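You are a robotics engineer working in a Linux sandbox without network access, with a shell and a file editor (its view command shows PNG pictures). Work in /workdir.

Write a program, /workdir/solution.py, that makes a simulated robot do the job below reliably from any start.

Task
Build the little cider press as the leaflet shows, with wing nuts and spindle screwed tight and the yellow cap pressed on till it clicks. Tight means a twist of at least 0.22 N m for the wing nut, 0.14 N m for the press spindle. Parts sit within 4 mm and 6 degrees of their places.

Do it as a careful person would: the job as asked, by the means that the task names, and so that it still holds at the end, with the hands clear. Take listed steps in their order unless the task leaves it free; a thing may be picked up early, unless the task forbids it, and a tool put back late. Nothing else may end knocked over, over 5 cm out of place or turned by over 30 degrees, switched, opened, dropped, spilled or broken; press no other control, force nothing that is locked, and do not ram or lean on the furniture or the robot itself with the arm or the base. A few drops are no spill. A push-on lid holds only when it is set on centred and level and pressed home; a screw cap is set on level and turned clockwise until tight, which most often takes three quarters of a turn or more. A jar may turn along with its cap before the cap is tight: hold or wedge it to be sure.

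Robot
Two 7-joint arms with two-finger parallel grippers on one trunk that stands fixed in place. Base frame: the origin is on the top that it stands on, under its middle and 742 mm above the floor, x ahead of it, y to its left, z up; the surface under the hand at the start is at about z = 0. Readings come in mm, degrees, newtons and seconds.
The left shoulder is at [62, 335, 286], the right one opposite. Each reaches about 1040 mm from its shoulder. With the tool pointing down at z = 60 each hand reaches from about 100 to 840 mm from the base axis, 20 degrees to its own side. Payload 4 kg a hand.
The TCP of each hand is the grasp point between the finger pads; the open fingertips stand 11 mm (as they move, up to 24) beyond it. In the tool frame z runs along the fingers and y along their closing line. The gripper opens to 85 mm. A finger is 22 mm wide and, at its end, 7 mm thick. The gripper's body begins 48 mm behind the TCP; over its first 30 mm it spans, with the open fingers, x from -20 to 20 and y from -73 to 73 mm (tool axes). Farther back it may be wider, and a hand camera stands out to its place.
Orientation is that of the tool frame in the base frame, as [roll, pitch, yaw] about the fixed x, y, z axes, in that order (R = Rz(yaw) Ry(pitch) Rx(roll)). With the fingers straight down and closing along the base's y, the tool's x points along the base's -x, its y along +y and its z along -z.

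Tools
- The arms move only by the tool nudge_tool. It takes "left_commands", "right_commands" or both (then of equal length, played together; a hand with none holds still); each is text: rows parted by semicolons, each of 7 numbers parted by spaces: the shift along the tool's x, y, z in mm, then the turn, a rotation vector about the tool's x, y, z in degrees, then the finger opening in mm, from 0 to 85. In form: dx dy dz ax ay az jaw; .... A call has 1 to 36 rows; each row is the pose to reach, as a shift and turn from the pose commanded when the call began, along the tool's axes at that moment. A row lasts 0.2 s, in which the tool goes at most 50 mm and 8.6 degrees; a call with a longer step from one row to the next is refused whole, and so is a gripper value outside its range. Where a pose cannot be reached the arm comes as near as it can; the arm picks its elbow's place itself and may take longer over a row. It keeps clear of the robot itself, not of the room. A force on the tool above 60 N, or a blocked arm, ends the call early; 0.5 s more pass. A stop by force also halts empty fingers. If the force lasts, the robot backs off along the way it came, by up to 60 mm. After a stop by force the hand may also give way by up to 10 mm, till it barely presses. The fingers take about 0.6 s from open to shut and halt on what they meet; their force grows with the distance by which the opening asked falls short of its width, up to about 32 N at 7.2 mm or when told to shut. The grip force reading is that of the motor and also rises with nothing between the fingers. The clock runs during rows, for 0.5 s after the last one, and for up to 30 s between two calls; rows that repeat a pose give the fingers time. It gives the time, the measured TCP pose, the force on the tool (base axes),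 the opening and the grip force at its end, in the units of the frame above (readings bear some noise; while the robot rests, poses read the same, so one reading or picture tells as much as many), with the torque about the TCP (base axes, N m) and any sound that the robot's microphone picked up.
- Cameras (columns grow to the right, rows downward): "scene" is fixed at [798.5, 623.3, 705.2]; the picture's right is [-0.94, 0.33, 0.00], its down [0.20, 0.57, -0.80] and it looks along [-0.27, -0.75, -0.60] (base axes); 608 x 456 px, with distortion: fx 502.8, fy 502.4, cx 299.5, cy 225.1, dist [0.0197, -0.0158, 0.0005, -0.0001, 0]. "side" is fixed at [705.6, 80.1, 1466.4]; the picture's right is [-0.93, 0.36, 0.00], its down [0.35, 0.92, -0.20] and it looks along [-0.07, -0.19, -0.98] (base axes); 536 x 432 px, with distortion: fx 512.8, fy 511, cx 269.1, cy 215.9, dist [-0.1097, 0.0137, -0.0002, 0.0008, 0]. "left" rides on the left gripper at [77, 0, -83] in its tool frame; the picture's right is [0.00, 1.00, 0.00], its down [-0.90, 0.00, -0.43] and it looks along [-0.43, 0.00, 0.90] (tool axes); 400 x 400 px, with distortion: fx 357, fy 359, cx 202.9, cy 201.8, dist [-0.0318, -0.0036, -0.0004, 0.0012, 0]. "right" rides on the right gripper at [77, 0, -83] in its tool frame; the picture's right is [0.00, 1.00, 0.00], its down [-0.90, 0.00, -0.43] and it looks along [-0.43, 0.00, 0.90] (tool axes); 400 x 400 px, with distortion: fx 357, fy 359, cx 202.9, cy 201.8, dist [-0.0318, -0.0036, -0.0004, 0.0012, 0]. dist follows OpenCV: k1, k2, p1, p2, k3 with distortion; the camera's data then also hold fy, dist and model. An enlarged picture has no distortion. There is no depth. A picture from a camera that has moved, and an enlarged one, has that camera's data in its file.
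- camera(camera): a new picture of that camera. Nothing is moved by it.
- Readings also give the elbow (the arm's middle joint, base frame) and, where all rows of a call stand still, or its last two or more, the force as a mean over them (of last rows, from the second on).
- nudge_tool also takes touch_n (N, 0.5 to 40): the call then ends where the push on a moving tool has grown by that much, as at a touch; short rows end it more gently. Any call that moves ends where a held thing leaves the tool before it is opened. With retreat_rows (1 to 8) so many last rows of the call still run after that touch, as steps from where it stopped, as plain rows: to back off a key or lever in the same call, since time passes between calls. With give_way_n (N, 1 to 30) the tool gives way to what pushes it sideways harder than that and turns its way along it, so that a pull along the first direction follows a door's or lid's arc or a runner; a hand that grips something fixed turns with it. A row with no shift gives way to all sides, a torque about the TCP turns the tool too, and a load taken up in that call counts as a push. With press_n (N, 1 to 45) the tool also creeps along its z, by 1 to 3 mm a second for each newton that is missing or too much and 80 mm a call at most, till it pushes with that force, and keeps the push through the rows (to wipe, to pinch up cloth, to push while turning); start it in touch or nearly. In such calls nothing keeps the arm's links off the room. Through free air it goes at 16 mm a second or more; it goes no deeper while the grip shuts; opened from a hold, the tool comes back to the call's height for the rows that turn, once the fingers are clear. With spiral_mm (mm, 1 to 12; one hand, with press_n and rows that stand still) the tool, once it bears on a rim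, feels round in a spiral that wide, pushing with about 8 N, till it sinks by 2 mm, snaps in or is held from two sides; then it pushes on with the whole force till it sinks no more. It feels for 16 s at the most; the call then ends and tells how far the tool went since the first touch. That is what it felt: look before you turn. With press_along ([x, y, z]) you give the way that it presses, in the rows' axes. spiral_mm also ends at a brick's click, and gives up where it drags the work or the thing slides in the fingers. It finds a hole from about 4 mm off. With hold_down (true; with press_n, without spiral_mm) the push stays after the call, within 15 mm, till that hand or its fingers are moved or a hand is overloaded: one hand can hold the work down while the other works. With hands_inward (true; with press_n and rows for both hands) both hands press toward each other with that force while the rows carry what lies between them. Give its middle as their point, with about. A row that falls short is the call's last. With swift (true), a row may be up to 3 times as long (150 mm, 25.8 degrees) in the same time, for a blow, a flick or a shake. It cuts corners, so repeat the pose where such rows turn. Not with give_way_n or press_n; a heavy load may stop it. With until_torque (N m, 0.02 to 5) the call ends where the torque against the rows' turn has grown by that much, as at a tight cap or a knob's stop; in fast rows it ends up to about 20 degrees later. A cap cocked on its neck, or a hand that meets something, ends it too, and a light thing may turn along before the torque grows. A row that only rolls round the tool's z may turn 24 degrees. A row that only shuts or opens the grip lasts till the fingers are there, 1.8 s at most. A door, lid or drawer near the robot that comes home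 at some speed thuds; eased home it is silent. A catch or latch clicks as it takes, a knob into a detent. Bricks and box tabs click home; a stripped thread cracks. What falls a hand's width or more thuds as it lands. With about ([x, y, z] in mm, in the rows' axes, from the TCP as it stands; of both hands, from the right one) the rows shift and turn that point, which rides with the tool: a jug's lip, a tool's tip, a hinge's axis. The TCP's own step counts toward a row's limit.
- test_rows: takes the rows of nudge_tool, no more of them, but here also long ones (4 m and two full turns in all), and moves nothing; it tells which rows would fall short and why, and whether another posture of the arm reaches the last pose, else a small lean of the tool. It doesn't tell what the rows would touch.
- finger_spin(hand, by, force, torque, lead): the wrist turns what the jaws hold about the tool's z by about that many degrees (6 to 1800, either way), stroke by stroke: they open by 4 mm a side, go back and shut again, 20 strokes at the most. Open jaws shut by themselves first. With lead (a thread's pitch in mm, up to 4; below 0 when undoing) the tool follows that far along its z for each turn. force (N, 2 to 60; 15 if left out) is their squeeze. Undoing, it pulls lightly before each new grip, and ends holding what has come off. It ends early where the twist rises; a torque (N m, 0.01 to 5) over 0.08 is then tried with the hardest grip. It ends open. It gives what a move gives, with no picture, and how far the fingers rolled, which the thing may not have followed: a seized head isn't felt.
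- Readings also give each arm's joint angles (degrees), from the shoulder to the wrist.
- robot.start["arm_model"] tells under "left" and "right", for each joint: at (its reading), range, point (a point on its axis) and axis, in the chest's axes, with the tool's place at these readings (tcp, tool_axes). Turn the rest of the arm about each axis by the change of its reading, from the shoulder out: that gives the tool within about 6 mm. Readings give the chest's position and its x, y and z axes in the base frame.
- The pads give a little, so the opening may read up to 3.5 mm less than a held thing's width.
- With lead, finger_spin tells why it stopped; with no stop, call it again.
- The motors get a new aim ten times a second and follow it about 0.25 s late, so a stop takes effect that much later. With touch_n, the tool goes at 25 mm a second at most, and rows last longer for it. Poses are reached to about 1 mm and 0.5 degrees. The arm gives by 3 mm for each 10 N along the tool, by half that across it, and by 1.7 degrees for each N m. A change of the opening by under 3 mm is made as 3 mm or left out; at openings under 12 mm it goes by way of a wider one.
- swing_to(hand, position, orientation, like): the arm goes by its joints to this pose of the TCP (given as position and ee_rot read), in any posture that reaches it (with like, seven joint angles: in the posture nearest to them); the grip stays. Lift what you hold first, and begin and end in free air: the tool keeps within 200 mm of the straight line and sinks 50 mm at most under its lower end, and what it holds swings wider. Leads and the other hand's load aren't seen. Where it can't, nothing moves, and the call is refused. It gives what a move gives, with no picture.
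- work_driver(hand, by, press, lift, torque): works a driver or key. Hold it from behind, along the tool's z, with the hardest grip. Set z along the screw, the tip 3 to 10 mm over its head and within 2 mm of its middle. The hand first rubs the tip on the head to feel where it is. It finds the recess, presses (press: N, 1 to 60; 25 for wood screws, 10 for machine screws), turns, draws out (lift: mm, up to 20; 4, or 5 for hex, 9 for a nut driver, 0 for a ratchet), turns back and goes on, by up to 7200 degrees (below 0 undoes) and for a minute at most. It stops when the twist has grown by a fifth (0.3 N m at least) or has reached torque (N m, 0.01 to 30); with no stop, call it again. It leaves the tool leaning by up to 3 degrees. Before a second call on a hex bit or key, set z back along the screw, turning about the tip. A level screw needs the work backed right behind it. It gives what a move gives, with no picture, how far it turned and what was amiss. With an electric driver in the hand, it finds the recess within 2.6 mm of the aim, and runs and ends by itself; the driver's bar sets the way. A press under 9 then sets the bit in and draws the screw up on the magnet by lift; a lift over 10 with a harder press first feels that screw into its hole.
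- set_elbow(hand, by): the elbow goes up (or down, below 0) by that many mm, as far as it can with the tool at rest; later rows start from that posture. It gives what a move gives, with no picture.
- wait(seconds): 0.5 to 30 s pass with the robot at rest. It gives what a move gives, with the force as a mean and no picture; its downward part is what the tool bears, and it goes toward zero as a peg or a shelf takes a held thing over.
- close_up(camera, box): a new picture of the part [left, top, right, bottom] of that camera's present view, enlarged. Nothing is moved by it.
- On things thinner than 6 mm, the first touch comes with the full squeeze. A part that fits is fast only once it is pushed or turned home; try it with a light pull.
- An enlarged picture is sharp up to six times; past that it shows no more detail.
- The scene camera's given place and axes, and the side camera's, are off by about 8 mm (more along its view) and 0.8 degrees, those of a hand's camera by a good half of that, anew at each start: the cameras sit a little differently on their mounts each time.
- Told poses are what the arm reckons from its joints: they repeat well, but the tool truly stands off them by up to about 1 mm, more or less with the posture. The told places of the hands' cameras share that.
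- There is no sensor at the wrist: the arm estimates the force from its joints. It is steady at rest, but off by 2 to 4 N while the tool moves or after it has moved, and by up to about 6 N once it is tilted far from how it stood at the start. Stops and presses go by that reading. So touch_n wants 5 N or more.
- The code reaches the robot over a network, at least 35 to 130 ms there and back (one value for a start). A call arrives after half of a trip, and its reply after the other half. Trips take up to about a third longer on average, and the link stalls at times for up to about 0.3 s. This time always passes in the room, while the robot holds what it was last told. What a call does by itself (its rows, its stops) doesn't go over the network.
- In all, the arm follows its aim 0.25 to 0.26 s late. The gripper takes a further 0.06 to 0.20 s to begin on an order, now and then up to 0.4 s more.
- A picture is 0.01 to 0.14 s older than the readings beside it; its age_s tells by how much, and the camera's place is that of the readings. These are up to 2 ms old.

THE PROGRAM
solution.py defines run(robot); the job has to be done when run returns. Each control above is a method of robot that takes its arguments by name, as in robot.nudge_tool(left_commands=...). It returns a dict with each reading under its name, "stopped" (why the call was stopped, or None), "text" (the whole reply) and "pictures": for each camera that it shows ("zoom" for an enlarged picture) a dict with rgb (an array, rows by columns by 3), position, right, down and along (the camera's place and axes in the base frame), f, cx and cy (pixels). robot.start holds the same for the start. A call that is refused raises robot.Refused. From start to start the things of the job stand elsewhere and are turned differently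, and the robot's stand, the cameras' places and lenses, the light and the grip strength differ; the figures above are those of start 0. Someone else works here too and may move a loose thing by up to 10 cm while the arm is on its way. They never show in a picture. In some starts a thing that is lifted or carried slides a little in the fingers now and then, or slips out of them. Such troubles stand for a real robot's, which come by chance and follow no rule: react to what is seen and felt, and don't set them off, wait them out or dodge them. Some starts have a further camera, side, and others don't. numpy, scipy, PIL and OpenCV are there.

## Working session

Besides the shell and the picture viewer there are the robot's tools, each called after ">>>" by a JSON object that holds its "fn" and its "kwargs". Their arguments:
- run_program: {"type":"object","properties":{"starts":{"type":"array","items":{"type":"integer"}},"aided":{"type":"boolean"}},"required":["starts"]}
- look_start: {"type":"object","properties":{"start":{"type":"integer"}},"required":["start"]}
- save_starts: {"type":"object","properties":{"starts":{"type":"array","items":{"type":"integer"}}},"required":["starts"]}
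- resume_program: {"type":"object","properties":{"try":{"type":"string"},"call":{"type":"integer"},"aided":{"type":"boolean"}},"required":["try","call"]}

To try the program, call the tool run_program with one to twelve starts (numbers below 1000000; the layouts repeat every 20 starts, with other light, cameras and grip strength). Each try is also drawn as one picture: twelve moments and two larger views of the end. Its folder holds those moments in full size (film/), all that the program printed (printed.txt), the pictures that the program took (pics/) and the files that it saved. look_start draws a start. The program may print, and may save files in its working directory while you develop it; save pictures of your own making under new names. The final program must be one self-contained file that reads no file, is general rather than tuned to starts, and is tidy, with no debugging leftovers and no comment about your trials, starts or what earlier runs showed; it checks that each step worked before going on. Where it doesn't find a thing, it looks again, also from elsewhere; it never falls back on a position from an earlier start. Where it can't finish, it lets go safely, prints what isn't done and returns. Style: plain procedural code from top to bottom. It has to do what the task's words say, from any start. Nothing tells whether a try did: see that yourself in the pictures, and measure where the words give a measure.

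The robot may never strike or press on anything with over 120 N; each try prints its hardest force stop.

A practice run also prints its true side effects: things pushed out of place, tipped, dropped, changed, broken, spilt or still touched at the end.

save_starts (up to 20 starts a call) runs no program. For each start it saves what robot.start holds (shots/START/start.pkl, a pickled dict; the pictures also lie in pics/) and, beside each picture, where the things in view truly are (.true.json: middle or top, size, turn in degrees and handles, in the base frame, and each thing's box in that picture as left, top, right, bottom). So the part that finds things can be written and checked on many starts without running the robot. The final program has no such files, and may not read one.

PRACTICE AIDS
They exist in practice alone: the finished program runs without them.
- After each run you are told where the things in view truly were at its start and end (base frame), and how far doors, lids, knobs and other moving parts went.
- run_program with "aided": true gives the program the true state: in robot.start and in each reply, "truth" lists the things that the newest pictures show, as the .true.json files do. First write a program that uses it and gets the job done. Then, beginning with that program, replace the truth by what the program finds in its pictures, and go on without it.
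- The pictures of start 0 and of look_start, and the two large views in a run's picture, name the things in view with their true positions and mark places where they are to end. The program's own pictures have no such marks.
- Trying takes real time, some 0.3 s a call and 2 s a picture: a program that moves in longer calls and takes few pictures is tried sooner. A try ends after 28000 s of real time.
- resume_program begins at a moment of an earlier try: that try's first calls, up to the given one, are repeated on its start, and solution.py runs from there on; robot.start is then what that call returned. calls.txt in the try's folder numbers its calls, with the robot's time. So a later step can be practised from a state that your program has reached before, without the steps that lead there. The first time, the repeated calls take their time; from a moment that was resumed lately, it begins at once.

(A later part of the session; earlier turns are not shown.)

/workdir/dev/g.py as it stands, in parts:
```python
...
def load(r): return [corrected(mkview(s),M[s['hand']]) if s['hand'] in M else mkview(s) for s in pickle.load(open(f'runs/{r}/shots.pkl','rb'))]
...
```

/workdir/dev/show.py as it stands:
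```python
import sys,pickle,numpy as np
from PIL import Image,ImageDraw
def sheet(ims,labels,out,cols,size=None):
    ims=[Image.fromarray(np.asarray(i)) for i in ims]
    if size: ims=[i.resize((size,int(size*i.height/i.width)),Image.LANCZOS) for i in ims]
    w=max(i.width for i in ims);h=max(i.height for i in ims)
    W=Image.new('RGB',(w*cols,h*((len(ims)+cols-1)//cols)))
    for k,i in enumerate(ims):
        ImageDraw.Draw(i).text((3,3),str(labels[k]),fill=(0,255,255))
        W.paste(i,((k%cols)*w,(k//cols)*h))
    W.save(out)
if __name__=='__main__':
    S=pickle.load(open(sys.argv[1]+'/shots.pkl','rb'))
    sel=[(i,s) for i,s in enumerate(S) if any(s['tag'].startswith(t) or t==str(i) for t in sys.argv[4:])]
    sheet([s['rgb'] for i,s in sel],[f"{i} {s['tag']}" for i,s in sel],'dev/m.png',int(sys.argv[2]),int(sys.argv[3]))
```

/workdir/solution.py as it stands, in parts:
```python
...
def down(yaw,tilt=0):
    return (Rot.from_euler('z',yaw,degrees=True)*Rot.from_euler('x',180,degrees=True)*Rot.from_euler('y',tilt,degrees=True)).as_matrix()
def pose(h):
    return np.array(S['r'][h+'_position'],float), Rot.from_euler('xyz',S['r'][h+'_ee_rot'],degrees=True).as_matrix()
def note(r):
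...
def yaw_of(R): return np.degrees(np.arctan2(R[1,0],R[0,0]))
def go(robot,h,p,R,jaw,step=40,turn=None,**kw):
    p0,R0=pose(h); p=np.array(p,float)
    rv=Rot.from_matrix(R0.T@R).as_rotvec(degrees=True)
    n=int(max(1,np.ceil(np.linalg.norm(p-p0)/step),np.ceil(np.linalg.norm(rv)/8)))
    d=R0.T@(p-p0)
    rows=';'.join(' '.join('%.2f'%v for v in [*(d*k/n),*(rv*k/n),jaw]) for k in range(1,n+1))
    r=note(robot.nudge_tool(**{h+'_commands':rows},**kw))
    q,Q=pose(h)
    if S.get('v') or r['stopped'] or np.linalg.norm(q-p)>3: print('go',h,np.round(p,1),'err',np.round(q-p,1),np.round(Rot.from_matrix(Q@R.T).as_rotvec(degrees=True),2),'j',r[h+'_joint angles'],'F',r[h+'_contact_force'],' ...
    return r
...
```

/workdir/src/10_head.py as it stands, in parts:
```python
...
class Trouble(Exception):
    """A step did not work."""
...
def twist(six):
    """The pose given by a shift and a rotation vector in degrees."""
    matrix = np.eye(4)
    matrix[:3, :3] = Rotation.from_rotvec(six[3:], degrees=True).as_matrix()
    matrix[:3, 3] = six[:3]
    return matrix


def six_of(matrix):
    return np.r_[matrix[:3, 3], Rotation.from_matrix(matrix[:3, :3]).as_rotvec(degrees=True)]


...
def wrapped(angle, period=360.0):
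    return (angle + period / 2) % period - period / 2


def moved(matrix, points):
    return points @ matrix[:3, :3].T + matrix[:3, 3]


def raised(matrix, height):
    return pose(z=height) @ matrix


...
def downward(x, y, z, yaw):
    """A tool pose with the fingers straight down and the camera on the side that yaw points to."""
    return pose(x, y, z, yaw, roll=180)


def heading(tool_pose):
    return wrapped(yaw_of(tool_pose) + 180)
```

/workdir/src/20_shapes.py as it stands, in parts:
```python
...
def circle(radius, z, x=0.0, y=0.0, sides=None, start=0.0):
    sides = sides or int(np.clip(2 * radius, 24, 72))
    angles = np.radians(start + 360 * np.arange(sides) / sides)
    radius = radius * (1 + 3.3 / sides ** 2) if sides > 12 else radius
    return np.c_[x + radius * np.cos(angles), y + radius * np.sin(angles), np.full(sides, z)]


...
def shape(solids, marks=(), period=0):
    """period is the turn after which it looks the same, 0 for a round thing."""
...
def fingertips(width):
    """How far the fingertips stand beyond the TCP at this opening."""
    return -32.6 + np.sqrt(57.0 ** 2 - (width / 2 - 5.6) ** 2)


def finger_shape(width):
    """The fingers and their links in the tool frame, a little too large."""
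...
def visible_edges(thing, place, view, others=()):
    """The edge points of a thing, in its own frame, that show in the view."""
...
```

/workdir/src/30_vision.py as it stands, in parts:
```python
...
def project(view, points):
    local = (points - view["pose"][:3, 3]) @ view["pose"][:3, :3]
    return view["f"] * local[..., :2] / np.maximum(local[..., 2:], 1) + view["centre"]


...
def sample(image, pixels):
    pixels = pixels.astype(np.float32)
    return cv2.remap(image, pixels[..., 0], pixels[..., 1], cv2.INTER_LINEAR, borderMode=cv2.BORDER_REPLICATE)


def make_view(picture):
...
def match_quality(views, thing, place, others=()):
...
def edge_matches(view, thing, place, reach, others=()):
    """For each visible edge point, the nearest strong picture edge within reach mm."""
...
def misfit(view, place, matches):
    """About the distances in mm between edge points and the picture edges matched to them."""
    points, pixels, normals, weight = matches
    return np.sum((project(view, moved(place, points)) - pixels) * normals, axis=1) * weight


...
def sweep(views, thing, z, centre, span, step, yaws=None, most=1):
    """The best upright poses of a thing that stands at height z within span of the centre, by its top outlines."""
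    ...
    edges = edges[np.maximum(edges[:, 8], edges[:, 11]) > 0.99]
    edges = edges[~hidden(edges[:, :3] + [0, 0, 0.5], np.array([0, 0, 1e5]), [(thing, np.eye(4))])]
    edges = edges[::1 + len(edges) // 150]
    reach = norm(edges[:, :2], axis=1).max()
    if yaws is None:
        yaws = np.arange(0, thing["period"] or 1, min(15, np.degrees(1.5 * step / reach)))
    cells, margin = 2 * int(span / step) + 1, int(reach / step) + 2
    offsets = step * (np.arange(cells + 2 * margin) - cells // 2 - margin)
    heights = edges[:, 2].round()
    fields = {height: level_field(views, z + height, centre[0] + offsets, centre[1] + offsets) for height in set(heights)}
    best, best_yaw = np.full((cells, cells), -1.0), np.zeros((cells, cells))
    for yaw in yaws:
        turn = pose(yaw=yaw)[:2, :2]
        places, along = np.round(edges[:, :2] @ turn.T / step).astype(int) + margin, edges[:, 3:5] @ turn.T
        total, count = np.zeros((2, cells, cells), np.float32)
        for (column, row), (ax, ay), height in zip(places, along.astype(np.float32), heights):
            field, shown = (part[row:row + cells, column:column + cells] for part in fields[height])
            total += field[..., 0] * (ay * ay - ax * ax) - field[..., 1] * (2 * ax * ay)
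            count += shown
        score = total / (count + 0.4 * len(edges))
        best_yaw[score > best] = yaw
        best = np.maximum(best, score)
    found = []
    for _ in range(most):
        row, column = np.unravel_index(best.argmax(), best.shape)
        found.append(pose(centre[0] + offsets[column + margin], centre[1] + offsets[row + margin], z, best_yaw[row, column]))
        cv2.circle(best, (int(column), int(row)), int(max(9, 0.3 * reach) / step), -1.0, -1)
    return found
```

```bash
cd /workdir; cat > src/40_motion.py <<'E'
# ---------------------------------------------------------------- moving

def note(reply):
    """Keeps the readings of a reply."""
    for hand in HANDS:
        if hand + "_position" in reply:
            roll, pitch, yaw = reply[hand + "_ee_rot"]
            state[hand].update(pose=pose(*reply[hand + "_position"], yaw, pitch, roll), width=reply[hand + "_width"],
                               force=np.array(reply.get(hand + "_mean force", reply[hand + "_contact_force"])),
                               torque=np.array(reply[hand + "_ft_torque"]), joints=reply[hand + "_joint angles"])
    return reply


def send(hand, poses, jaw=None, **options):
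    """Moves the tool through the poses. Gives the reply."""
    arm = state[hand]
    arm["jaw"] = arm["jaw"] if jaw is None else jaw
    rows = [[*six_of(inv(arm["aim"]) @ step), opening] for step, opening in zip(poses, np.broadcast_to(arm["jaw"], len(poses)))]
    text = "; ".join(" ".join(f"{value:.3f}" for value in row) for row in rows)
    reply = note(state["robot"].nudge_tool(**{hand + "_commands": text}, **options))
    error = six_of(inv(poses[-1]) @ arm["pose"])
    trust = 1.0 if reply["stopped"] or np.abs(error).max() > 1.5 else 0.3
    arm.update(aim=poses[-1] @ twist(trust * error), jaw=rows[-1][6])
    return reply


def between(start, end, step=45.0):
    """Poses along the straight way, the last of them the end."""
    change = six_of(inv(start) @ end)
    count = int(max(norm(change[:3]) / step, norm(change[3:]) / 8)) + 1
    return [start @ twist(change * (k + 1) / count) for k in range(count)]


def follow(hand, poses, jaw=None, **options):
    """Like send, for any number of poses. Tells whether the tool got through them unstopped."""
    return not any(send(hand, poses[k:k + 21], jaw, **options)["stopped"] for k in range(0, len(poses), 21))


def glide(hand, target, jaw=None, step=45.0, **options):
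    return follow(hand, between(state[hand]["aim"], target, step), jaw, **options)


def settle(hand, target, within=0.25):
    """Takes out what is left of the tool's offset from a pose close by."""
    arm = state[hand]
    for _ in range(4):
        arm["aim"] = arm["pose"]
        send(hand, between(arm["aim"], target, 10) + [target] * 2)
        if gap(arm["pose"], target) < within:
            break


def set_jaw(hand, jaw):
    send(hand, [state[hand]["aim"]] * 2, jaw)


def wrist_reach(hand, tool):
    """The level distance and the height of the wrist from the shoulder."""
    offset = tool[:3, 3] - HAND_LENGTH * tool[:3, 2] - SHOULDER[hand]
    return norm(offset[:2]), offset[2]


def headroom(hand, tool):
    """How much higher than this pose the tool can go; below 0 if the pose is out of reach."""
    level, height = wrist_reach(hand, tool)
    spare = (ARM_LENGTH - 12) ** 2 - level ** 2
    return np.sqrt(spare) - height if spare > 0 else -999.0


def azimuth(hand, place):
    x, y = place[:2, 3] - SHOULDER[hand][:2]
    return np.degrees(np.arctan2(y, x))


def wrist_turn(hand, tool):
    """About how far the last joint is from its middle at this pose."""
    return wrapped(heading(tool) - azimuth(hand, tool))


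def travel(hand, target, jaw=None):
    """Goes up, across above everything on the table, and down to the target."""
    arm = state[hand]
    start = arm["aim"]
    joint = arm["joints"][6] * (1 if hand == "right" else -1)
    first = joint + wrapped(wrist_turn(hand, start) - joint) + azimuth(hand, start)
    last = wrist_turn(hand, target) + azimuth(hand, target)
    leans = [six_of(inv(downward(*end[:3, 3], heading(end))) @ end) for end in (start, target)]
    count = int(max(gap(start, target) / 35, (abs(last - first) + norm(leans[1] - leans[0])) / 7)) + 1
    way = []
    for share in np.linspace(0, 1, count + 1):
        x, y, z = start[:3, 3] + share * (target[:3, 3] - start[:3, 3])
        tool = downward(x, y, z, first + share * (last - first)) @ twist(leans[0] + share * (leans[1] - leans[0]))
        way.append(raised(tool, max(0.0, min(clear_height(hand, tool) - z, headroom(hand, tool)))))
    poses = [start]
    for tool in way + [target]:
        poses += between(poses[-1], tool)
    if not follow(hand, poses[1:], jaw) or norm(arm["pose"][:3, 3] - target[:3, 3]) > 8:
        raise Trouble(f"the {hand} hand did not get to {target[:3, 3].round()}")


def clear_height(hand, tool):
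    """The TCP height at which the hand and its load pass over what may be under them."""
    top = 135.0
    if "press" not in state[hand] or gap(tool, state[hand]["press"]) < 260:
        top = state["top"] + 15
    return top + state[hand]["hang"]


def park(hand):
    x, y, z = PARK[hand]
    if norm(state[hand]["pose"][:3, 3] - PARK[hand]) > 10:
        glide(hand, raised(state[hand]["aim"], min(max(0.0, 310 - state[hand]["aim"][2, 3]), max(0.0, headroom(hand, state[hand]["aim"])))))
        travel(hand, downward(x, y, z, azimuth(hand, pose(x, y))), 85)


def use(hand):
    """Gets the other hand out of the way."""
    park(HANDS[1 - HANDS.index(hand)])
    return hand


def nearest_hand(*places):
    return min(HANDS, key=lambda hand: max(norm(place[:2, 3] - SHOULDER[hand][:2]) for place in places))


# ---------------------------------------------------------------- looking

def look(hand, point=None, radius=None):
    """A view from the hand's camera, enlarged to the radius about a point if one is given."""
    arm = state[hand]
    note(state["robot"].wait(seconds=0.5))
    lens = state["robot"].start["pictures"][hand]
    size = lens["rgb"].shape[0]
    corner, side = np.zeros(2), size
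    if point is not None:
        local = moved(inv(arm["pose"] @ arm["mount"]), np.array(point, float))
        side = int(np.clip(2 * lens["f"] * radius / local[2], size / 6, size))
        corner = np.clip(lens["f"] * local[:2] / local[2] + [lens["cx"], lens["cy"]] - side / 2, 0, size - side)
    left, top = corner.astype(int).tolist()
    view = make_view(state["robot"].close_up(camera=hand, box=[left, top, left + side, top + side])["pictures"]["zoom"])
    tool = view["pose"] @ inv(arm["told mount"])
    tool[:3, 3] = arm["pose"][:3, 3]
    view.update(tool=tool, pose=tool @ arm["mount"], fingers=[(finger_shape(arm["width"]), tool)])
    return view


def viewpoint(hand, point, yaw, distance, lean=0.0):
    """The tool pose from which the camera looks at a point; a lean turns the view towards straight down."""
    tool = downward(0, 0, 0, yaw) @ pose(pitch=lean)
    camera = tool @ state[hand]["mount"]
    tool[:3, 3] = point - camera[:3, 3] - distance * camera[:3, 2]
    return tool
E
cat > src/50_find.py <<'E'
# ---------------------------------------------------------------- finding the press

def redness(rgb):
    red, green, blue = np.moveaxis(rgb.astype(np.float32) + 12, 2, 0)
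    return (red > 1.9 * green) & (green < 1.35 * blue)


def press_guesses():
    """Places where the fixed cameras show something like the press's red base, the likeliest first."""
    guesses = []
    for name in ("scene", "side"):
        if name in state["robot"].start["pictures"]:
            picture = state["robot"].camera(camera=name)["pictures"][name]
            lens = np.array([[picture["f"], 0, picture["cx"]], [0, picture.get("fy", picture["f"]), picture["cy"]], [0, 0, 1]])
            view = make_view(dict(picture, rgb=cv2.undistort(picture["rgb"], lens, np.array(picture.get("dist", [0] * 5), float))))
            view["slant"] = 4
            for place in sweep([view], SHAPES["base"], 0, (450, 0), 450, 3, most=4):
                ring = project(view, moved(place, np.vstack([circle(radius, FLOOR) for radius in (25, 45, 78)])))
                red = sample(redness(view["rgb"]).astype(np.float32), ring[None]).mean()
                guesses.append((match_quality([view], SHAPES["base"], place) + 0.5 * red, place))
    guesses = [place for _, place in sorted(guesses, key=lambda guess: -guess[0])]
    return guesses[:3] + [pose(450, y) for y in (0, -200, 200)]


def sight_press(hand, guess):
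    """The press's pose from a look at the guessed place, or None."""
    travel(hand, viewpoint(hand, guess[:3, 3] + [0, 0, FLOOR], azimuth(hand, guess), 370, 15), 85)
    view = look(hand)
    fits = [fit([view], SHAPES["base"], place, (5, 5, 4, 0.5, 0.5, 4), (4, 3, 2))
            for place in sweep([view], SHAPES["base"], 0, guess[:2, 3], 150, 1.5, most=2)]
    place, quality = max(fits, key=lambda found: found[1])
    return pose(*place[:2, 3], 0, yaw_of(place)) if quality > 0.3 else None


def calibrate(hand, press):
    """Fits the camera's mount and the press's pose, as this arm reckons it, to views of the floor's stripes."""
    arm, views = state[hand], []
    floor, middle = press[:3, 3] + [0, 0, FLOOR], azimuth(hand, press)
    for turn, side in ((-90, 1), (-30, -1), (30, 1), (90, -1)):
        travel(hand, downward(*press[:2, 3], 262, middle + turn) @ pose(y=55 * side), 85)
        views.append(look(hand, floor, 75))
    for turn in (90, 30, -30, -90):
        yaw = middle + turn
        if abs(wrapped(yaw + 90 - yaw_of(press), 180)) < 25 or abs(wrapped(yaw - yaw_of(press), 180)) < 25:
            pass
        glide(hand, downward(*press[:2, 3], 262 if turn == 90 else 170, yaw))
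        glide(hand, downward(*press[:2, 3], 170, yaw))
        views.append(look(hand, floor, 65))
    glide(hand, raised(arm["aim"], 90))
    spread = np.array([4, 4, 4, 0.5, 0.5, 0.5, 20, 20, 10])

    def placed(values):
        values = values * spread
        return arm["told mount"] @ twist(values[:6]), press @ pose(values[6], values[7], 0, values[8])

    def errors(values):
        mount, place = placed(values)
        return np.concatenate([misfit(dict(view, pose=view["tool"] @ mount), place, found) / 0.3
                               for view, found in zip(views, matches)] + [values])

    matches = []
    for view in views:
        rough = sweep([view], SHAPES["base"], 0, press[:2, 3], 14, 0.7, yaw_of(press) + np.arange(-3, 3.1, 1))[0]
        matches.append(edge_matches(view, SHAPES["stripes"], fit([view], SHAPES["stripes"], rough, (2, 2, 5, 0.5, 0.5, 1), (1.2, 0.8))[0], 0.6))
    values = np.zeros(9)
    for _ in range(3):
        values = least_squares(errors, values, loss="soft_l1").x
        arm["mount"], arm["press"] = placed(values)
        for view in views:
            view["pose"] = view["tool"] @ arm["mount"]
        matches = [edge_matches(view, SHAPES["stripes"], arm["press"], 0.7) for view in views]
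    return match_quality(views, SHAPES["stripes"], arm["press"]) > 0.5
E
cat > dev/hook.py <<'E'

# ---- dev hook
import pickle as _pk, time as _tm
np.set_printoptions(suppress=True,precision=2,linewidth=200)
_V=[];_T0=_tm.time()
def P6(m): return np.r_[m[:3,3],Rotation.from_matrix(m[:3,:3]).as_euler('xyz',degrees=True)[::-1]].round(2)
_look=look
def look(hand,*a,**k):
    v=_look(hand,*a,**k);v['n']=len(_V);v['hand']=hand;v['width']=state[hand]['width'];_V.append(v['n'])
    with open('views.pkl','ab') as f: _pk.dump({k:v[k] for k in('pose','tool','f','centre','rgb','n','hand','width')},f)
    return v
_fit=fit
def fit(views,thing,place,*a,**k):
    r=_fit(views,thing,place,*a,**k)
    name=[n for n,s in SHAPES.items() if s is thing]
    with open('fits.pkl','ab') as f: _pk.dump(dict(name=name[0] if name else '?',views=[v.get('n') for v in views],cams=[v['pose'] for v in views],start=place,place=r[0],q=r[1]),f)
    if state.get('vfit'): print('  fit',name,[v.get('n') for v in views],P6(r[0]),'d',six_of(inv(place)@r[0]),'q %.2f'%r[1])
    return r
_send=send
def send(hand,poses,jaw=None,**o):
    r=_send(hand,poses,jaw,**o);a=state[hand];e=six_of(inv(poses[-1])@a['pose'])
    if state.get('vsend') or r['stopped'] or np.abs(e).max()>2.5:
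        print('  send',hand,len(poses),o,P6(a['pose']),'e',e,'F',a['force'],'T',a['torque'],'w',a['width'],'t',r['time_s'],r['stopped'],{k:v for k,v in r.items() if 'sound' in k or 'short' in k or 'hear' in k}, a['joints'] if np.abs(e).max()>2.5 and not r['stopped'] else '')
    return r
def dump_state(name='state.pkl'):
    _pk.dump({k:v for k,v in state.items() if k!='robot'},open(name,'wb'))
def load_state(robot,path):
    state.update(_pk.load(open(path,'rb')));state['robot']=robot
    st=robot.start
    r=note(robot.wait(seconds=.5))
    for h in HANDS: state[h]['aim']=state[h]['pose']
E
cat > dev/build.py <<'E'
import sys,glob
parts=[open(f).read().strip('\n') for f in sorted(glob.glob('src/*.py'))]
out='\n\n\n'.join(parts)+'\n'
for f in sys.argv[1:]: out+='\n'+open('dev/'+f+'.py').read()
open('solution.py','w').write(out);compile(out,'s','exec');print(len(out.splitlines()),'lines')
E
cat > dev/ld.py <<'E'
import pickle,sys,glob,numpy as np,time
exec('\n'.join(open(f).read() for f in sorted(glob.glob('src/*.py'))))
from show import sheet
np.set_printoptions(suppress=True,precision=2,linewidth=200)
def P6(m): return np.r_[m[:3,3],Rotation.from_matrix(m[:3,:3]).as_euler('xyz',degrees=True)[::-1]].round(2)
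def rd(p):
    out=[]
    with open(p,'rb') as f:
        while 1:
            try: out.append(pickle.load(f))
            except EOFError: return out
def rdir(n): return glob.glob(f'runs/{int(n):03d}_*')[0]
def views(n):
    V=rd(rdir(n)+'/views.pkl')
    for v in V:
        v['image']=60*np.log(cv2.GaussianBlur(v['rgb'].astype(np.float32),(0,0),.8)+40);v['fingers']=[(finger_shape(v['width']),v['tool'])]
    return V
def draw(v,thing,P,im=None,col=(0,255,255),k=1,others=()):
    if im is None: im=cv2.resize(v['rgb'],None,fx=k,fy=k,interpolation=cv2.INTER_CUBIC)
    E=visible_edges(thing,P,v,others)
    for p in project(v,moved(P,E[:,:3])): cv2.circle(im,tuple(np.round(((p+.5)*k-.5)*16).astype(int).tolist()),12,col,-1,cv2.LINE_AA,4)
    return im
E
cat > dev/sv.py <<'E'
# sv.py RUN cols size n n n-m ... : views with the last fits drawn
from ld import *
V=views(sys.argv[1]);F=rd(rdir(sys.argv[1])+'/fits.pkl') if glob.glob(rdir(sys.argv[1])+'/fits.pkl') else []
ids=[]
for a in sys.argv[4:]:
    if a=='raw': F=[];continue
    a=a.split('-');ids+=range(int(a[0]),min(len(V),int(a[-1])+1))
ims=[];lab=[]
for i in ids:
    v=V[i];im=v['rgb'].copy();l=str(i);best={}
    for f in F:
        if i in f['views'] and (f['name'] not in best or len(f['views'])>len(best[f['name']]['views']) or f['q']>best[f['name']]['q']): best[f['name']]=f
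    for f,c in zip(best.values(),[(0,255,255),(0,255,0),(255,0,255),(255,255,0)]*5):
        if f['name'] in SHAPES: draw(dict(v,pose=f['cams'][f['views'].index(i)]),SHAPES[f['name']],f['place'],im,c);l+=' %s %.2f'%(f['name'],f['q'])
    ims.append(im);lab.append(l)
sheet(ims,lab,'dev/m.png',int(sys.argv[2]),int(sys.argv[3]))
E
cat > dev/x1.py <<'E'
def begin(robot):
    state.clear();state.update(robot=robot,top=POST_TOP,left={},right={})
    note(robot.start)
    for hand in HANDS:
        arm=state[hand];m=inv(arm['pose'])@make_view(robot.start['pictures'][hand])['pose']
        arm.update({'aim':arm['pose'],'jaw':85,'hang':30,'mount':m,'told mount':m})
def run(robot):
    begin(robot);state['vfit']=0
    for hand in HANDS: park(hand)
    for g in press_guesses():
        hand=use(nearest_hand(g));print('guess',P6(g))
        press=sight_press(hand,g)
        if press is not None: break
    print('press',P6(press))
    for hand in HANDS:
        use(hand)
        print(hand,calibrate(hand,press),P6(state[hand]['press']),six_of(inv(state[hand]['told mount'])@state[hand]['mount']),_tm.time()-_T0)
        press=state[hand]['press']
        yaw=yaw_of(press);yaw=wrapped(yaw-90,180)+90
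        for s in ((120,340) if hand=='left' else (-120,-340)):
            c=pose(*press[:2,3],BOARD,yaw)@pose(s,-60)
            for turn in (-30,30):
                travel(hand,viewpoint(hand,c[:3,3],azimuth(hand,c)+turn,430,15),85);look(hand)
    dump_state()
E
python3 dev/build.py hook x1
```

```text
656 lines
```

```bash
cd /workdir; python3 - <<'E'
p='src/50_find.py';s=open(p).read()
a=s.index("    for turn in (90, 30, -30, -90):");b=s.index("        views.append(look(hand, floor, 65))")
s=s[:a]+"""    glide(hand, downward(*press[:2, 3], 262, middle + 90))
    for turn in (90, 30, -30, -90):
        glide(hand, downward(*press[:2, 3], 170, middle + turn))
"""+s[b:]
open(p,'w').write(s)
E
python3 dev/build.py hook x1
```

```text
653 lines
```

>>> {"fn": "run_program", "kwargs": {"starts": [0,5]}}

```text
start 0: the program ran to its end; ended at 128 s after 92 calls; force stops 0; side effects: none; picture: runs/008_start0/film.png
truly, at the start (base frame, mm): oak stave middle [627.0, -530.0, 65.0], turned 90.0 degrees; oak stave middle [627.0, -484.0, 65.0], turned 90.0 degrees; oak stave middle [627.0, -438.0, 65.0], turned 90.0 degrees; oak stave middle [627.0, -392.0, 65.0], turned 90.0 degrees; oak stave middle [627.0, -346.0, 65.0], turned 90.0 degrees; oak stave middle [559.0, -530.0, 65.0], turned 90.0 degrees; oak stave middle [559.0, -484.0, 65.0], turned 90.0 degrees; oak stave middle [559.0, -438.0, 65.0], turned 90.0 degrees; oak stave middle [559.0, -392.0, 65.0], turned 90.0 degrees; oak stave middle [559.0, -346.0, 65.0], turned 90.0 degrees; steel hoop middle [430.0, -435.0, 24.0], turned 90.0 degrees; pressing plate middle [410.0, 85.0, 41.0], turned 90.0 degrees; pressing block middle [395.0, 220.0, 40.0], turned 90.0 degrees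; cross beam middle [615.0, -145.0, 22.0], turned 90.0 degrees; press handle middle [515.0, 115.0, 19.0], turned 90.0 degrees; wing nut middle [605.0, 130.0, 24.0], turned 90.0 degrees
truly, at the end (base frame, mm): oak stave middle [627.0, -530.0, 65.0], turned 90.0 degrees; oak stave middle [627.0, -484.0, 65.0], turned 90.0 degrees; oak stave middle [627.0, -438.0, 65.0], turned 90.0 degrees; oak stave middle [627.0, -392.0, 65.0], turned 90.0 degrees; oak stave middle [627.0, -346.0, 65.0], turned 90.0 degrees; oak stave middle [559.0, -530.0, 65.0], turned 90.0 degrees; oak stave middle [559.0, -484.0, 65.0], turned 90.0 degrees; oak stave middle [559.0, -438.0, 65.0], turned 90.0 degrees; oak stave middle [559.0, -392.0, 65.0], turned 90.0 degrees; oak stave middle [559.0, -346.0, 65.0], turned 90.0 degrees; steel hoop middle [430.0, -435.0, 24.0], turned 90.0 degrees; pressing plate middle [410.0, 85.0, 41.0], turned 90.0 degrees; pressing block middle [395.0, 220.0, 40.0], turned 90.0 degrees; cross beam middle [615.0, -145.0, 22.0], turned 90.0 degrees; press handle middle [515.0, 115.0, 19.0], turned 90.0 degrees; wing nut middle [605.0, 130.0, 24.0], turned 90.0 degrees
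guess [ 450.   -147.      0.     95.63    0.      0.  ]
press [ 446.69 -144.03    0.     89.56    0.      0.  ]
left True [ 454.61 -145.37    0.     89.96    0.      0.  ] [ 2.04  4.92  4.   -0.03  0.28  0.03] 49.064003229141235
right True [ 454.59 -144.92    0.     90.11    0.      0.  ] [ 1.56 -2.49 -4.97  0.69  0.05 -0.24] 86.74813771247864

start 5: the program ran to its end; ended at 122 s after 89 calls; force stops 0; side effects: none; picture: runs/008_start5/film.png
truly, at the start (base frame, mm): oak stave middle [281.0, -323.0, 65.0], turned 45.0 degrees; oak stave middle [313.0, -291.0, 65.0], turned 45.0 degrees; oak stave middle [346.0, -258.0, 65.0], turned 45.0 degrees; oak stave middle [378.0, -225.0, 65.0], turned 45.0 degrees; oak stave middle [411.0, -193.0, 65.0], turned 45.0 degrees; oak stave middle [233.0, -275.0, 65.0], turned 45.0 degrees; oak stave middle [265.0, -242.0, 65.0], turned 45.0 degrees; oak stave middle [298.0, -210.0, 65.0], turned 45.0 degrees; oak stave middle [330.0, -177.0, 65.0], turned 45.0 degrees; oak stave middle [363.0, -145.0, 65.0], turned 45.0 degrees; steel hoop middle [209.0, -117.0, 24.0], turned 45.0 degrees; pressing plate middle [562.0, 265.0, 41.0], turned 45.0 degrees; pressing block middle [647.0, 371.0, 40.0], turned 45.0 degrees; cross beam middle [544.0, -42.0, 22.0], turned 45.0 degrees; press handle middle [658.0, 212.0, 19.0], turned 45.0 degrees; wing nut middle [732.0, 159.0, 24.0], turned 45.0 degrees
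truly, at the end (base frame, mm): oak stave middle [281.0, -323.0, 65.0], turned 45.0 degrees; oak stave middle [313.0, -291.0, 65.0], turned 45.0 degrees; oak stave middle [346.0, -258.0, 65.0], turned 45.0 degrees; oak stave middle [378.0, -225.0, 65.0], turned 45.0 degrees; oak stave middle [411.0, -193.0, 65.0], turned 45.0 degrees; oak stave middle [233.0, -275.0, 65.0], turned 45.0 degrees; oak stave middle [265.0, -242.0, 65.0], turned 45.0 degrees; oak stave middle [298.0, -210.0, 65.0], turned 45.0 degrees; oak stave middle [330.0, -177.0, 65.0], turned 45.0 degrees; oak stave middle [363.0, -145.0, 65.0], turned 45.0 degrees; steel hoop middle [209.0, -117.0, 24.0], turned 45.0 degrees; pressing plate middle [562.0, 265.0, 41.0], turned 45.0 degrees; pressing block middle [647.0, 371.0, 40.0], turned 45.0 degrees; cross beam middle [544.0, -42.0, 22.0], turned 45.0 degrees; press handle middle [658.0, 212.0, 19.0], turned 45.0 degrees; wing nut middle [732.0, 159.0, 24.0], turned 45.0 degrees
guess [420.    72.     0.    49.26   0.     0.  ]
press [435.    72.2    0.    45.06   0.     0.  ]
left True [431.13  71.22   0.    44.93   0.     0.  ] [-1.54  3.7   0.92  0.31  0.21  0.33] 46.17337083816528
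right True [430.98  70.71   0.    44.7    0.     0.  ] [ 0.32  2.69 -0.74 -0.03  0.17  0.95] 84.4181067943573
```

```bash
cd /workdir; python3 dev/sv.py 8 4 400 raw 9-12 21-24; ls runs/008_start0 runs/008_start5
```

```text
runs/008_start0:
calls.txt
film
film.png
fits.pkl
pics
printed.txt
solution.py
state.pkl
views.pkl

runs/008_start5:
calls.txt
film
film.png
fits.pkl
pics
printed.txt
solution.py
state.pkl
views.pkl
```

View /workdir/dev/m.png

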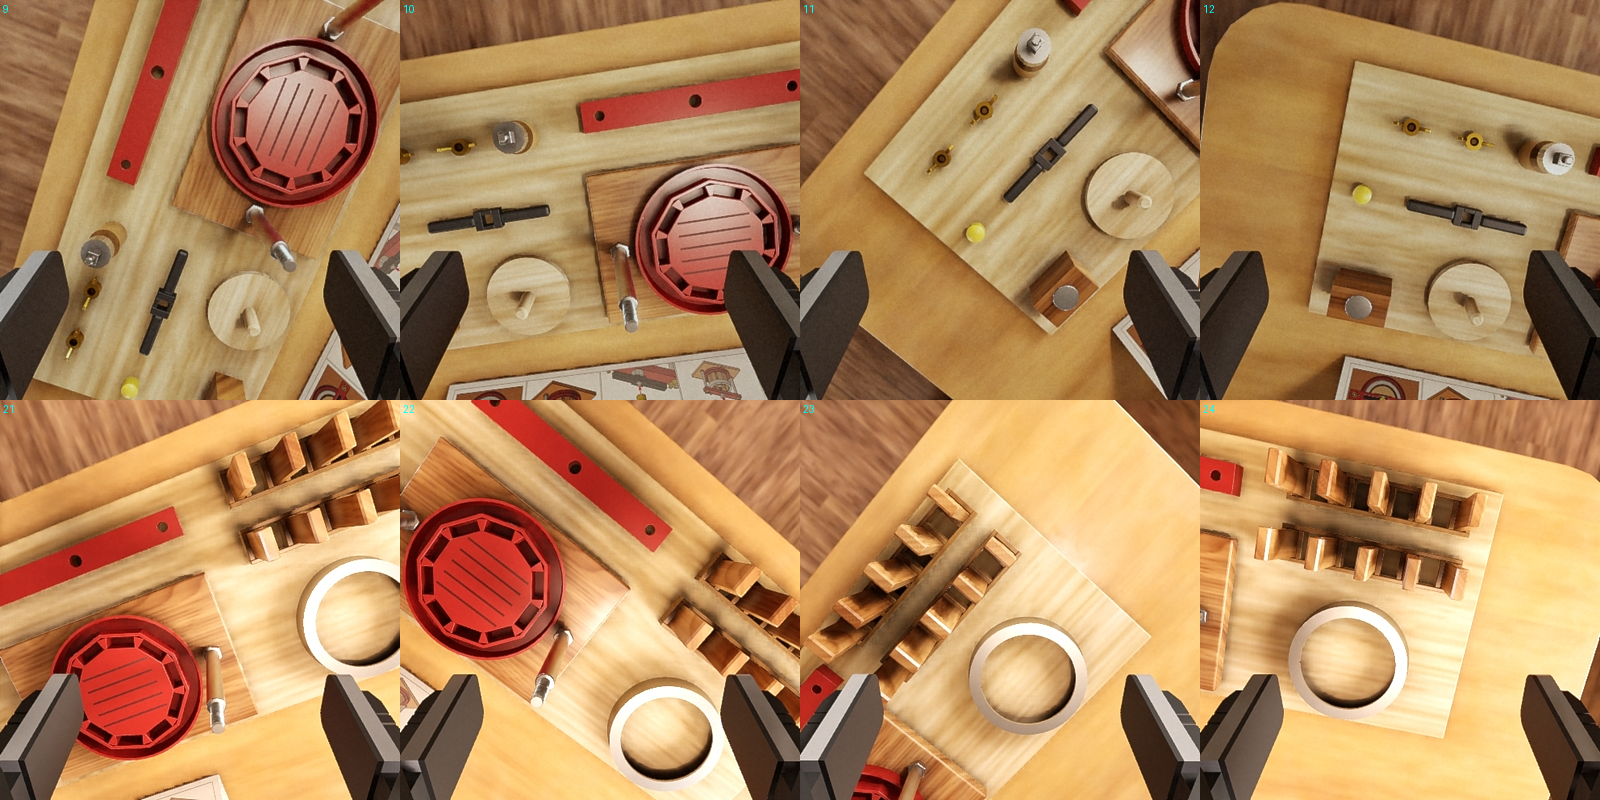

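```bash
cd /workdir; python3 - <<'E'
p='dev/ld.py';s=open(p).read()
s=s.replace("def rdir(n): return glob.glob(f'runs/{int(n):03d}_*')[0]","def rdir(n):\n    n=str(n).split('_');return sorted(glob.glob(f'runs/{int(n[0]):03d}_start'+(n[1] if n[1:] else '*')))[0]")
open(p,'w').write(s)
E
cat > dev/t2.py <<'E'
from ld import *
for run in sys.argv[1:]:
    V=views(run);st=pickle.load(open(rdir(run)+'/state.pkl','rb'));press=st['left']['press']
    W=V[9:13]+V[21:25];P=pose(*press[:2,3],BOARD,wrapped(yaw_of(press)-90,180)+90)
    for name,most,step in(('stave',14,2),('hoop',2,3),('plate',3,3),('block',3,2.5),('beam',3,3),('nut',4,1.5),('spindle',3,1.5),('handle',3,2),('cap',3,1.5)):
        t=time.time();thing=SHAPES[name];res=[]
        for c in sweep(W,thing,BOARD,(P@pose(0,-60))[:2,3],470,step,most=most):
            r=thing['period']>0
            res.append(fit(W,thing,c,(3,3,.5,.2,.2,6*r),(3,2)))
        print(name,round(time.time()-t,1),[((inv(P)@p)[:2,3].round().astype(int).tolist(),round((yaw_of(p)-yaw_of(P))%180),round(float(q),2)) for p,q in res])
E
python3 dev/t2.py 8_0 8_5
```

```text
stave 0.7 [([-24, -174], 3, 0.2), ([-246, -172], 89, 0.58), ([468, -229], 8, 0.06), ([447, -230], 180, 0.07), ([-86, -171], 0, 0.17), ([87, -243], 86, 0.16), ([-14, -174], 2, 0.22), ([-2, -174], 0, 0.21), ([-246, -105], 89, 0.56), ([-35, -174], 2, 0.18), ([-292, -105], 90, 0.6), ([-338, -173], 89, 0.55), ([-25, 46], 13, 0.07), ([-95, -171], 1, 0.1)]
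hoop 0.2 [([-290, 24], 90, 0.97), ([6, 7], 90, 0.46)]
plate 0.4 [([230, 45], 90, 0.69), ([-291, 21], 90, 0.3), ([324, 220], 90, 0.38)]
block 0.9 [([365, 60], 0, 0.89), ([321, 159], 179, 0.19), ([-214, -274], 90, 0.17)]
beam 1.7 [([0, -161], 180, 1.07), ([108, -160], 0, 0.57), ([-108, -161], 0, 0.55)]
nut 2.2 [([275, -150], 179, 0.5), ([350, -151], 179, 0.49), ([384, -60], 14, 0.16), ([0, -160], 176, 0.16)]
spindle 2.2 [([200, -150], 179, 0.46), ([108, -157], 169, 0.27), ([319, 147], 108, 0.0)]
handle 3.1 [([260, -60], 180, 0.74), ([365, 229], 88, 0.34), ([98, -201], 180, 0.35)]
cap 0.6 [([390, -60], 90, 0.83), ([344, 179], 90, 0.36), ([276, 179], 90, 0.33)]
stave 0.6 [([-506, -157], 116, 0.04), ([-418, -244], 44, 0.06), ([-423, -249], 42, 0.0), ([-513, -133], 97, 0.04), ([-510, -147], 109, 0.09), ([463, 102], 80, -0.02), ([13, -166], 179, 0.08), ([22, -166], 0, 0.11), ([3, -166], 177, 0.14), ([48, -186], 0, 0.17), ([58, -186], 180, 0.15), ([-96, -167], 179, -0.01), ([-4, -166], 178, 0.08), ([535, -168], 79, 0.07)]
hoop 0.2 [([-289, 26], 135, 1.0), ([4, 3], 135, 0.46)]
plate 0.3 [([231, 46], 135, 0.71), ([-292, 23], 135, 0.31), ([337, 210], 135, 0.32)]
block 0.8 [([365, 61], 0, 0.93), ([422, 151], 1, 0.3), ([-570, -100], 90, 0.37)]
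beam 1.7 [([0, -161], 180, 1.02), ([109, -161], 180, 0.56), ([-108, -161], 1, 0.53)]
nut 2.0 [([276, -150], 180, 0.45), ([350, -150], 179, 0.43), ([-1, -160], 45, 0.22), ([-640, -63], 150, 0.39)]
spindle 2.0 [([200, -150], 179, 0.41), ([364, 54], 49, 0.13), ([-552, -83], 26, 0.11)]
handle 3.0 [([260, -60], 0, 0.74), ([355, -67], 173, 0.35), ([97, -200], 179, 0.28)]
cap 0.5 [([391, -59], 135, 0.9), ([354, -149], 135, 0.59), ([265, -61], 135, 0.4)]
```

```bash
cd /workdir; python3 - <<'E'
p='src/30_vision.py';s=open(p).read()
a=s.index("        total, count = np.zeros((2, cells, cells), np.float32)");b=s.index("        best_yaw[score > best] = yaw")
s=s[:a]+"""        total, count = np.zeros((2, 2, cells, cells), np.float32)
        for (column, row), (ax, ay), height, group in zip(places, along.astype(np.float32), heights, crosswise):
            field, shown = (part[row:row + cells, column:column + cells] for part in fields[height])
            total[group] += field[..., 0] * (ay * ay - ax * ax) - field[..., 1] * (2 * ax * ay)
            count[group] += shown
        score = total / (count + 0.4 * np.bincount(crosswise)[:, None, None])
        score = 0.8 * score.min(axis=0) + 0.2 * score.max(axis=0)
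"""+s[b:]
s=s.replace("    heights = edges[:, 2].round()\n","    heights, crosswise = edges[:, 2].round(), (np.abs(edges[:, 4]) > np.abs(edges[:, 3])).astype(int)\n")
open(p,'w').write(s)
E
sed -i "s/('stave',14,2)/('stave',20,1.5)/" dev/t2.py; python3 dev/t2.py 8_0 8_5
```

```text
stave 1.2 [([-246, -105], 89, 0.55), ([-292, -105], 91, 0.6), ([-200, -105], 90, 0.51), ([-337, -105], 93, 0.48), ([-71, 109], 87, -0.05), ([-292, -173], 89, 0.57), ([132, -241], 92, 0.11), ([-246, -172], 89, 0.58), ([-385, -105], 91, 0.52), ([-272, -183], 173, 0.06), ([-195, -239], 91, 0.07), ([-187, -237], 88, 0.09), ([-328, -106], 91, 0.28), ([-374, -107], 90, 0.34), ([119, 100], 179, 0.03), ([-201, -172], 90, 0.49), ([-469, -240], 80, 0.07), ([-375, -163], 90, 0.11), ([-315, -265], 92, 0.23), ([-8, -239], 93, 0.08)]
hoop 0.2 [([-290, 24], 90, 0.97), ([6, 7], 90, 0.46)]
plate 0.4 [([230, 45], 90, 0.69), ([-290, 23], 90, 0.29), ([324, 220], 90, 0.38)]
block 0.9 [([365, 60], 0, 0.89), ([322, 161], 179, 0.19), ([-214, -274], 90, 0.17)]
beam 1.8 [([0, -161], 180, 1.07), ([-108, -161], 0, 0.55), ([108, -160], 0, 0.57)]
nut 2.3 [([275, -150], 25, 0.34), ([350, -151], 179, 0.49), ([384, -60], 1, 0.15), ([0, -160], 46, 0.17)]
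spindle 2.2 [([200, -150], 89, 0.46), ([108, -157], 89, 0.26), ([-210, -250], 124, 0.1)]
handle 3.2 [([261, -328], 89, 0.37), ([260, -60], 180, 0.74), ([340, 179], 2, 0.21)]
cap 0.6 [([390, -60], 90, 0.83), ([344, 179], 90, 0.36), ([276, 179], 90, 0.33)]
stave 1.1 [([-201, -104], 91, 0.49), ([-248, -171], 92, 0.52), ([-202, -171], 90, 0.39), ([268, -240], 99, 0.12), ([-247, -103], 91, 0.51), ([-385, -103], 84, 0.52), ([448, 111], 83, -0.07), ([311, -240], 87, 0.12), ([-328, -105], 89, 0.29), ([363, -240], 98, 0.16), ([416, 134], 10, -0.07), ([352, -240], 92, 0.2), ([-384, -172], 92, 0.46), ([320, -240], 82, 0.14), ([409, 110], 176, -0.08), ([334, -241], 92, 0.11), ([-142, -233], 87, 0.06), ([133, -241], 93, 0.13), ([-349, -105], 96, 0.19), ([315, 119], 57, -0.11)]
hoop 0.2 [([-289, 26], 135, 1.0), ([4, 25], 135, 0.34)]
plate 0.4 [([231, 46], 135, 0.71), ([-292, 23], 135, 0.31), ([339, 212], 135, 0.33)]
block 0.9 [([365, 61], 0, 0.93), ([421, 152], 178, 0.28), ([-321, -166], 180, 0.26)]
beam 1.8 [([0, -161], 180, 1.02), ([109, -159], 1, 0.55), ([-109, -161], 1, 0.51)]
nut 2.1 [([276, -150], 180, 0.45), ([350, -150], 179, 0.43), ([-1, -160], 45, 0.22), ([245, 43], 143, 0.16)]
spindle 2.2 [([200, -150], 3, 0.4), ([364, 54], 49, 0.13), ([-593, -10], 36, 0.08)]
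handle 3.1 [([260, -60], 0, 0.74), ([212, -327], 92, 0.36), ([404, 172], 7, 0.25)]
cap 0.6 [([391, -59], 135, 0.9), ([356, -148], 135, 0.44), ([274, -150], 135, 0.47)]
```

```bash
cd /workdir; grep -c . runs/008_start0/calls.txt; cat > dev/x2.py <<'E'
def socket(press,k): return press@pose(yaw=36*k)@pose(STAVE_RADIUS,0,SOCKET_FLOOR,90)
def run(robot):
    load_state(robot,'/workdir/runs/008_start0/state.pkl');state['vfit']=1;state['vsend']=0
    hand='right';arm=state[hand];press=arm['press'];S=SHAPES['stave'];placed=[]
    for k,(sy,off) in enumerate(((-346,0),(-392,0),(-438,0.8),(-484,1.6))):
        place=pose(559,sy,BOARD,0)
        grips=[downward(0,0,105+fingertips(30)-13,y) for y in(90,-90)]
        grip=min(grips,key=lambda g:abs(wrist_turn(hand,place@g)))
        arm['hang']=30
        travel(hand,raised(place@grip,55),46)
        v=look(hand,place[:3,3]+[0,0,80],50)
        place,q=fit([v],S,place,(3,3,.3,.3,.3,4))
        glide(hand,raised(place@grip,20));state['vsend']=1
        glide(hand,place@grip,touch_n=8)
        set_jaw(hand,0)
        g=inv(place)@arm['pose']
        glide(hand,raised(arm['aim'],50));arm['hang']=125;state['vsend']=0
        j=(0,2,3,4)[k]
        goal=socket(press,j)
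        if (goal@g)[:2,0]@(goal[:2,3]-press[:2,3])>0: goal=goal@pose(yaw=180)
        if abs(wrist_turn(hand,goal@g))>135: goal=goal@pose(yaw=180)
        travel(hand,raised(goal@g,FLOOR-SOCKET_FLOOR+8))
        v=look(hand);v2=look(hand,goal[:3,3]+[0,0,28],32)
        held,q=fit([v,v2],S,v['tool']@inv(g),(3,1,3,.5,4,.5),pivot=g,others=placed)
        p2,q=fit([v,v2],SHAPES['base'],press,(1,1,.2,.05,.05,.3),(1.2,.8),others=placed+[(S,held)])
        g=inv(held)@v['tool'];goal=p2@inv(press)@goal@pose(x=off)
        state['vsend']=1
        settle(hand,raised(goal@g,FLOOR-SOCKET_FLOOR+2));look(hand,goal[:3,3]+[0,0,24],28)
        glide(hand,raised(goal@g,15),step=2,touch_n=6);look(hand,goal[:3,3]+[0,0,24],28)
        print('bottom',P6(inv(goal)@arm['pose']@inv(g)))
        glide(hand,raised(goal@g,-4),step=4,touch_n=8)
        print('bottom',P6(inv(goal)@arm['pose']@inv(g)))
        if (arm['pose']@inv(g))[2,3]>50:
            glide(hand,raised(arm['pose'],3));goal=goal@pose(x=-off)
            settle(hand,raised(goal@g,FLOOR-SOCKET_FLOOR+2));glide(hand,raised(goal@g,12),step=4,touch_n=8)
            print('bottom',P6(inv(goal)@arm['pose']@inv(g)))
        r=send(hand,[arm['aim']]*3,36);print(r['text'][-300:])
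        glide(hand,raised(arm['aim'],50));v=look(hand)
        p,q=fit([v],S,goal,(1,1,3,1,1,1));placed.append((S,p));print(P6(inv(goal)@p))
        state['vsend']=0
E
python3 dev/build.py hook x2
```

```text
92
670 lines
```

>>> {"fn": "resume_program", "kwargs": {"try": "008_start0", "call": 92}}

```text
start 0: the program crashed; ended at 135 s after 3 calls; force stops 0; side effects: none; picture: runs/009_start0/film.png
truly, at the start (base frame, mm): oak stave middle [627.0, -530.0, 65.0], turned 90.0 degrees; oak stave middle [627.0, -484.0, 65.0], turned 90.0 degrees; oak stave middle [627.0, -438.0, 65.0], turned 90.0 degrees; oak stave middle [627.0, -392.0, 65.0], turned 90.0 degrees; oak stave middle [627.0, -346.0, 65.0], turned 90.0 degrees; oak stave middle [559.0, -530.0, 65.0], turned 90.0 degrees; oak stave middle [559.0, -484.0, 65.0], turned 90.0 degrees; oak stave middle [559.0, -438.0, 65.0], turned 90.0 degrees; oak stave middle [559.0, -392.0, 65.0], turned 90.0 degrees; oak stave middle [559.0, -346.0, 65.0], turned 90.0 degrees; steel hoop middle [430.0, -435.0, 24.0], turned 90.0 degrees; pressing plate middle [410.0, 85.0, 41.0], turned 90.0 degrees; pressing block middle [395.0, 220.0, 40.0], turned 90.0 degrees; cross beam middle [615.0, -145.0, 22.0], turned 90.0 degrees; press handle middle [515.0, 115.0, 19.0], turned 90.0 degrees; wing nut middle [605.0, 130.0, 24.0], turned 90.0 degrees
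truly, at the end (base frame, mm): oak stave middle [627.0, -530.0, 65.0], turned 90.0 degrees; oak stave middle [627.0, -484.0, 65.0], turned 90.0 degrees; oak stave middle [627.0, -438.0, 65.0], turned 90.0 degrees; oak stave middle [627.0, -392.0, 65.0], turned 90.0 degrees; oak stave middle [627.0, -346.0, 65.0], turned 90.0 degrees; oak stave middle [559.0, -530.0, 65.0], turned 90.0 degrees; oak stave middle [559.0, -484.0, 65.0], turned 90.0 degrees; oak stave middle [559.0, -438.0, 65.0], turned 90.0 degrees; oak stave middle [559.0, -392.0, 65.0], turned 90.0 degrees; oak stave middle [559.0, -346.0, 65.0], turned 90.0 degrees; steel hoop middle [430.0, -435.0, 24.0], turned 90.0 degrees; pressing plate middle [410.0, 85.0, 41.0], turned 90.0 degrees; pressing block middle [395.0, 220.0, 40.0], turned 90.0 degrees; cross beam middle [615.0, -145.0, 22.0], turned 90.0 degrees; press handle middle [515.0, 115.0, 19.0], turned 90.0 degrees; wing nut middle [605.0, 130.0, 24.0], turned 90.0 degrees
Traceback (most recent call last):
  File "solution.py", line 641, in run
    v=look(hand,place[:3,3]+[0,0,80],50)
  File "solution.py", line 607, in look
    v=_look(hand,*a,**k);v['n']=len(_V);v['hand']=hand;v['width']=state[hand]['width'];_V.append(v['n'])
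  File "solution.py", line 506, in look
    lens = state["robot"].start["pictures"][hand]
           ~~~~~~~~~~~~~~~~~~~~~~~~~~~~~~~~^^^^^^
KeyError: 'right'
```

```bash
cd /workdir; python3 - <<'E'
import pickle,numpy as np
p='src/40_motion.py';s=open(p).read()
s=s.replace("""    lens = state["robot"].start["pictures"][hand]
    size = lens["rgb"].shape[0]
""","""    size = arm["lens"]["rgb"].shape[0]
""").replace("""2 * lens["f"] * radius""","""2 * arm["lens"]["f"] * radius""").replace("""        local = moved(inv(arm["pose"] @ arm["mount"]), np.array(point, float))
""","""        view = dict(arm["lens"], pose=arm["pose"] @ arm["mount"])
""").replace("radius / local[2], size","""radius / norm(point - view["pose"][:3, 3]), size""").replace("""lens["f"] * local[:2] / local[2] + [lens["cx"], lens["cy"]] - side / 2""","project(view, point) - side / 2")
s=s.replace('''def send(''','''def begin(robot):
    state.clear()
    state.update(robot=robot, top=POST_TOP, left={}, right={})
    note(robot.start)
    for hand in HANDS:
        arm, lens = state[hand], make_view(robot.start["pictures"][hand])
        mount = inv(arm["pose"]) @ lens["pose"]
        arm.update({"aim": arm["pose"], "jaw": 85, "hang": 30, "lens": lens, "mount": mount, "told mount": mount})


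def send(''',1)
open(p,'w').write(s)
p='dev/x1.py';s=open(p).read();open(p,'w').write(s[s.index('def run'):])
for r in('runs/008_start0','runs/008_start5'):
    st=pickle.load(open(r+'/state.pkl','rb'))
    for h in('left','right'): st[h]['lens']=dict(rgb=np.zeros((400,1)),f=357,centre=np.array([202.9,201.8]))
    pickle.dump(st,open('dev/state'+r[-1]+'.pkl','wb'))
E
sed -i 's#/workdir/runs/008_start0/state.pkl#/workdir/dev/state0.pkl#' dev/x2.py; python3 dev/build.py hook x2
```

```text
679 lines
```

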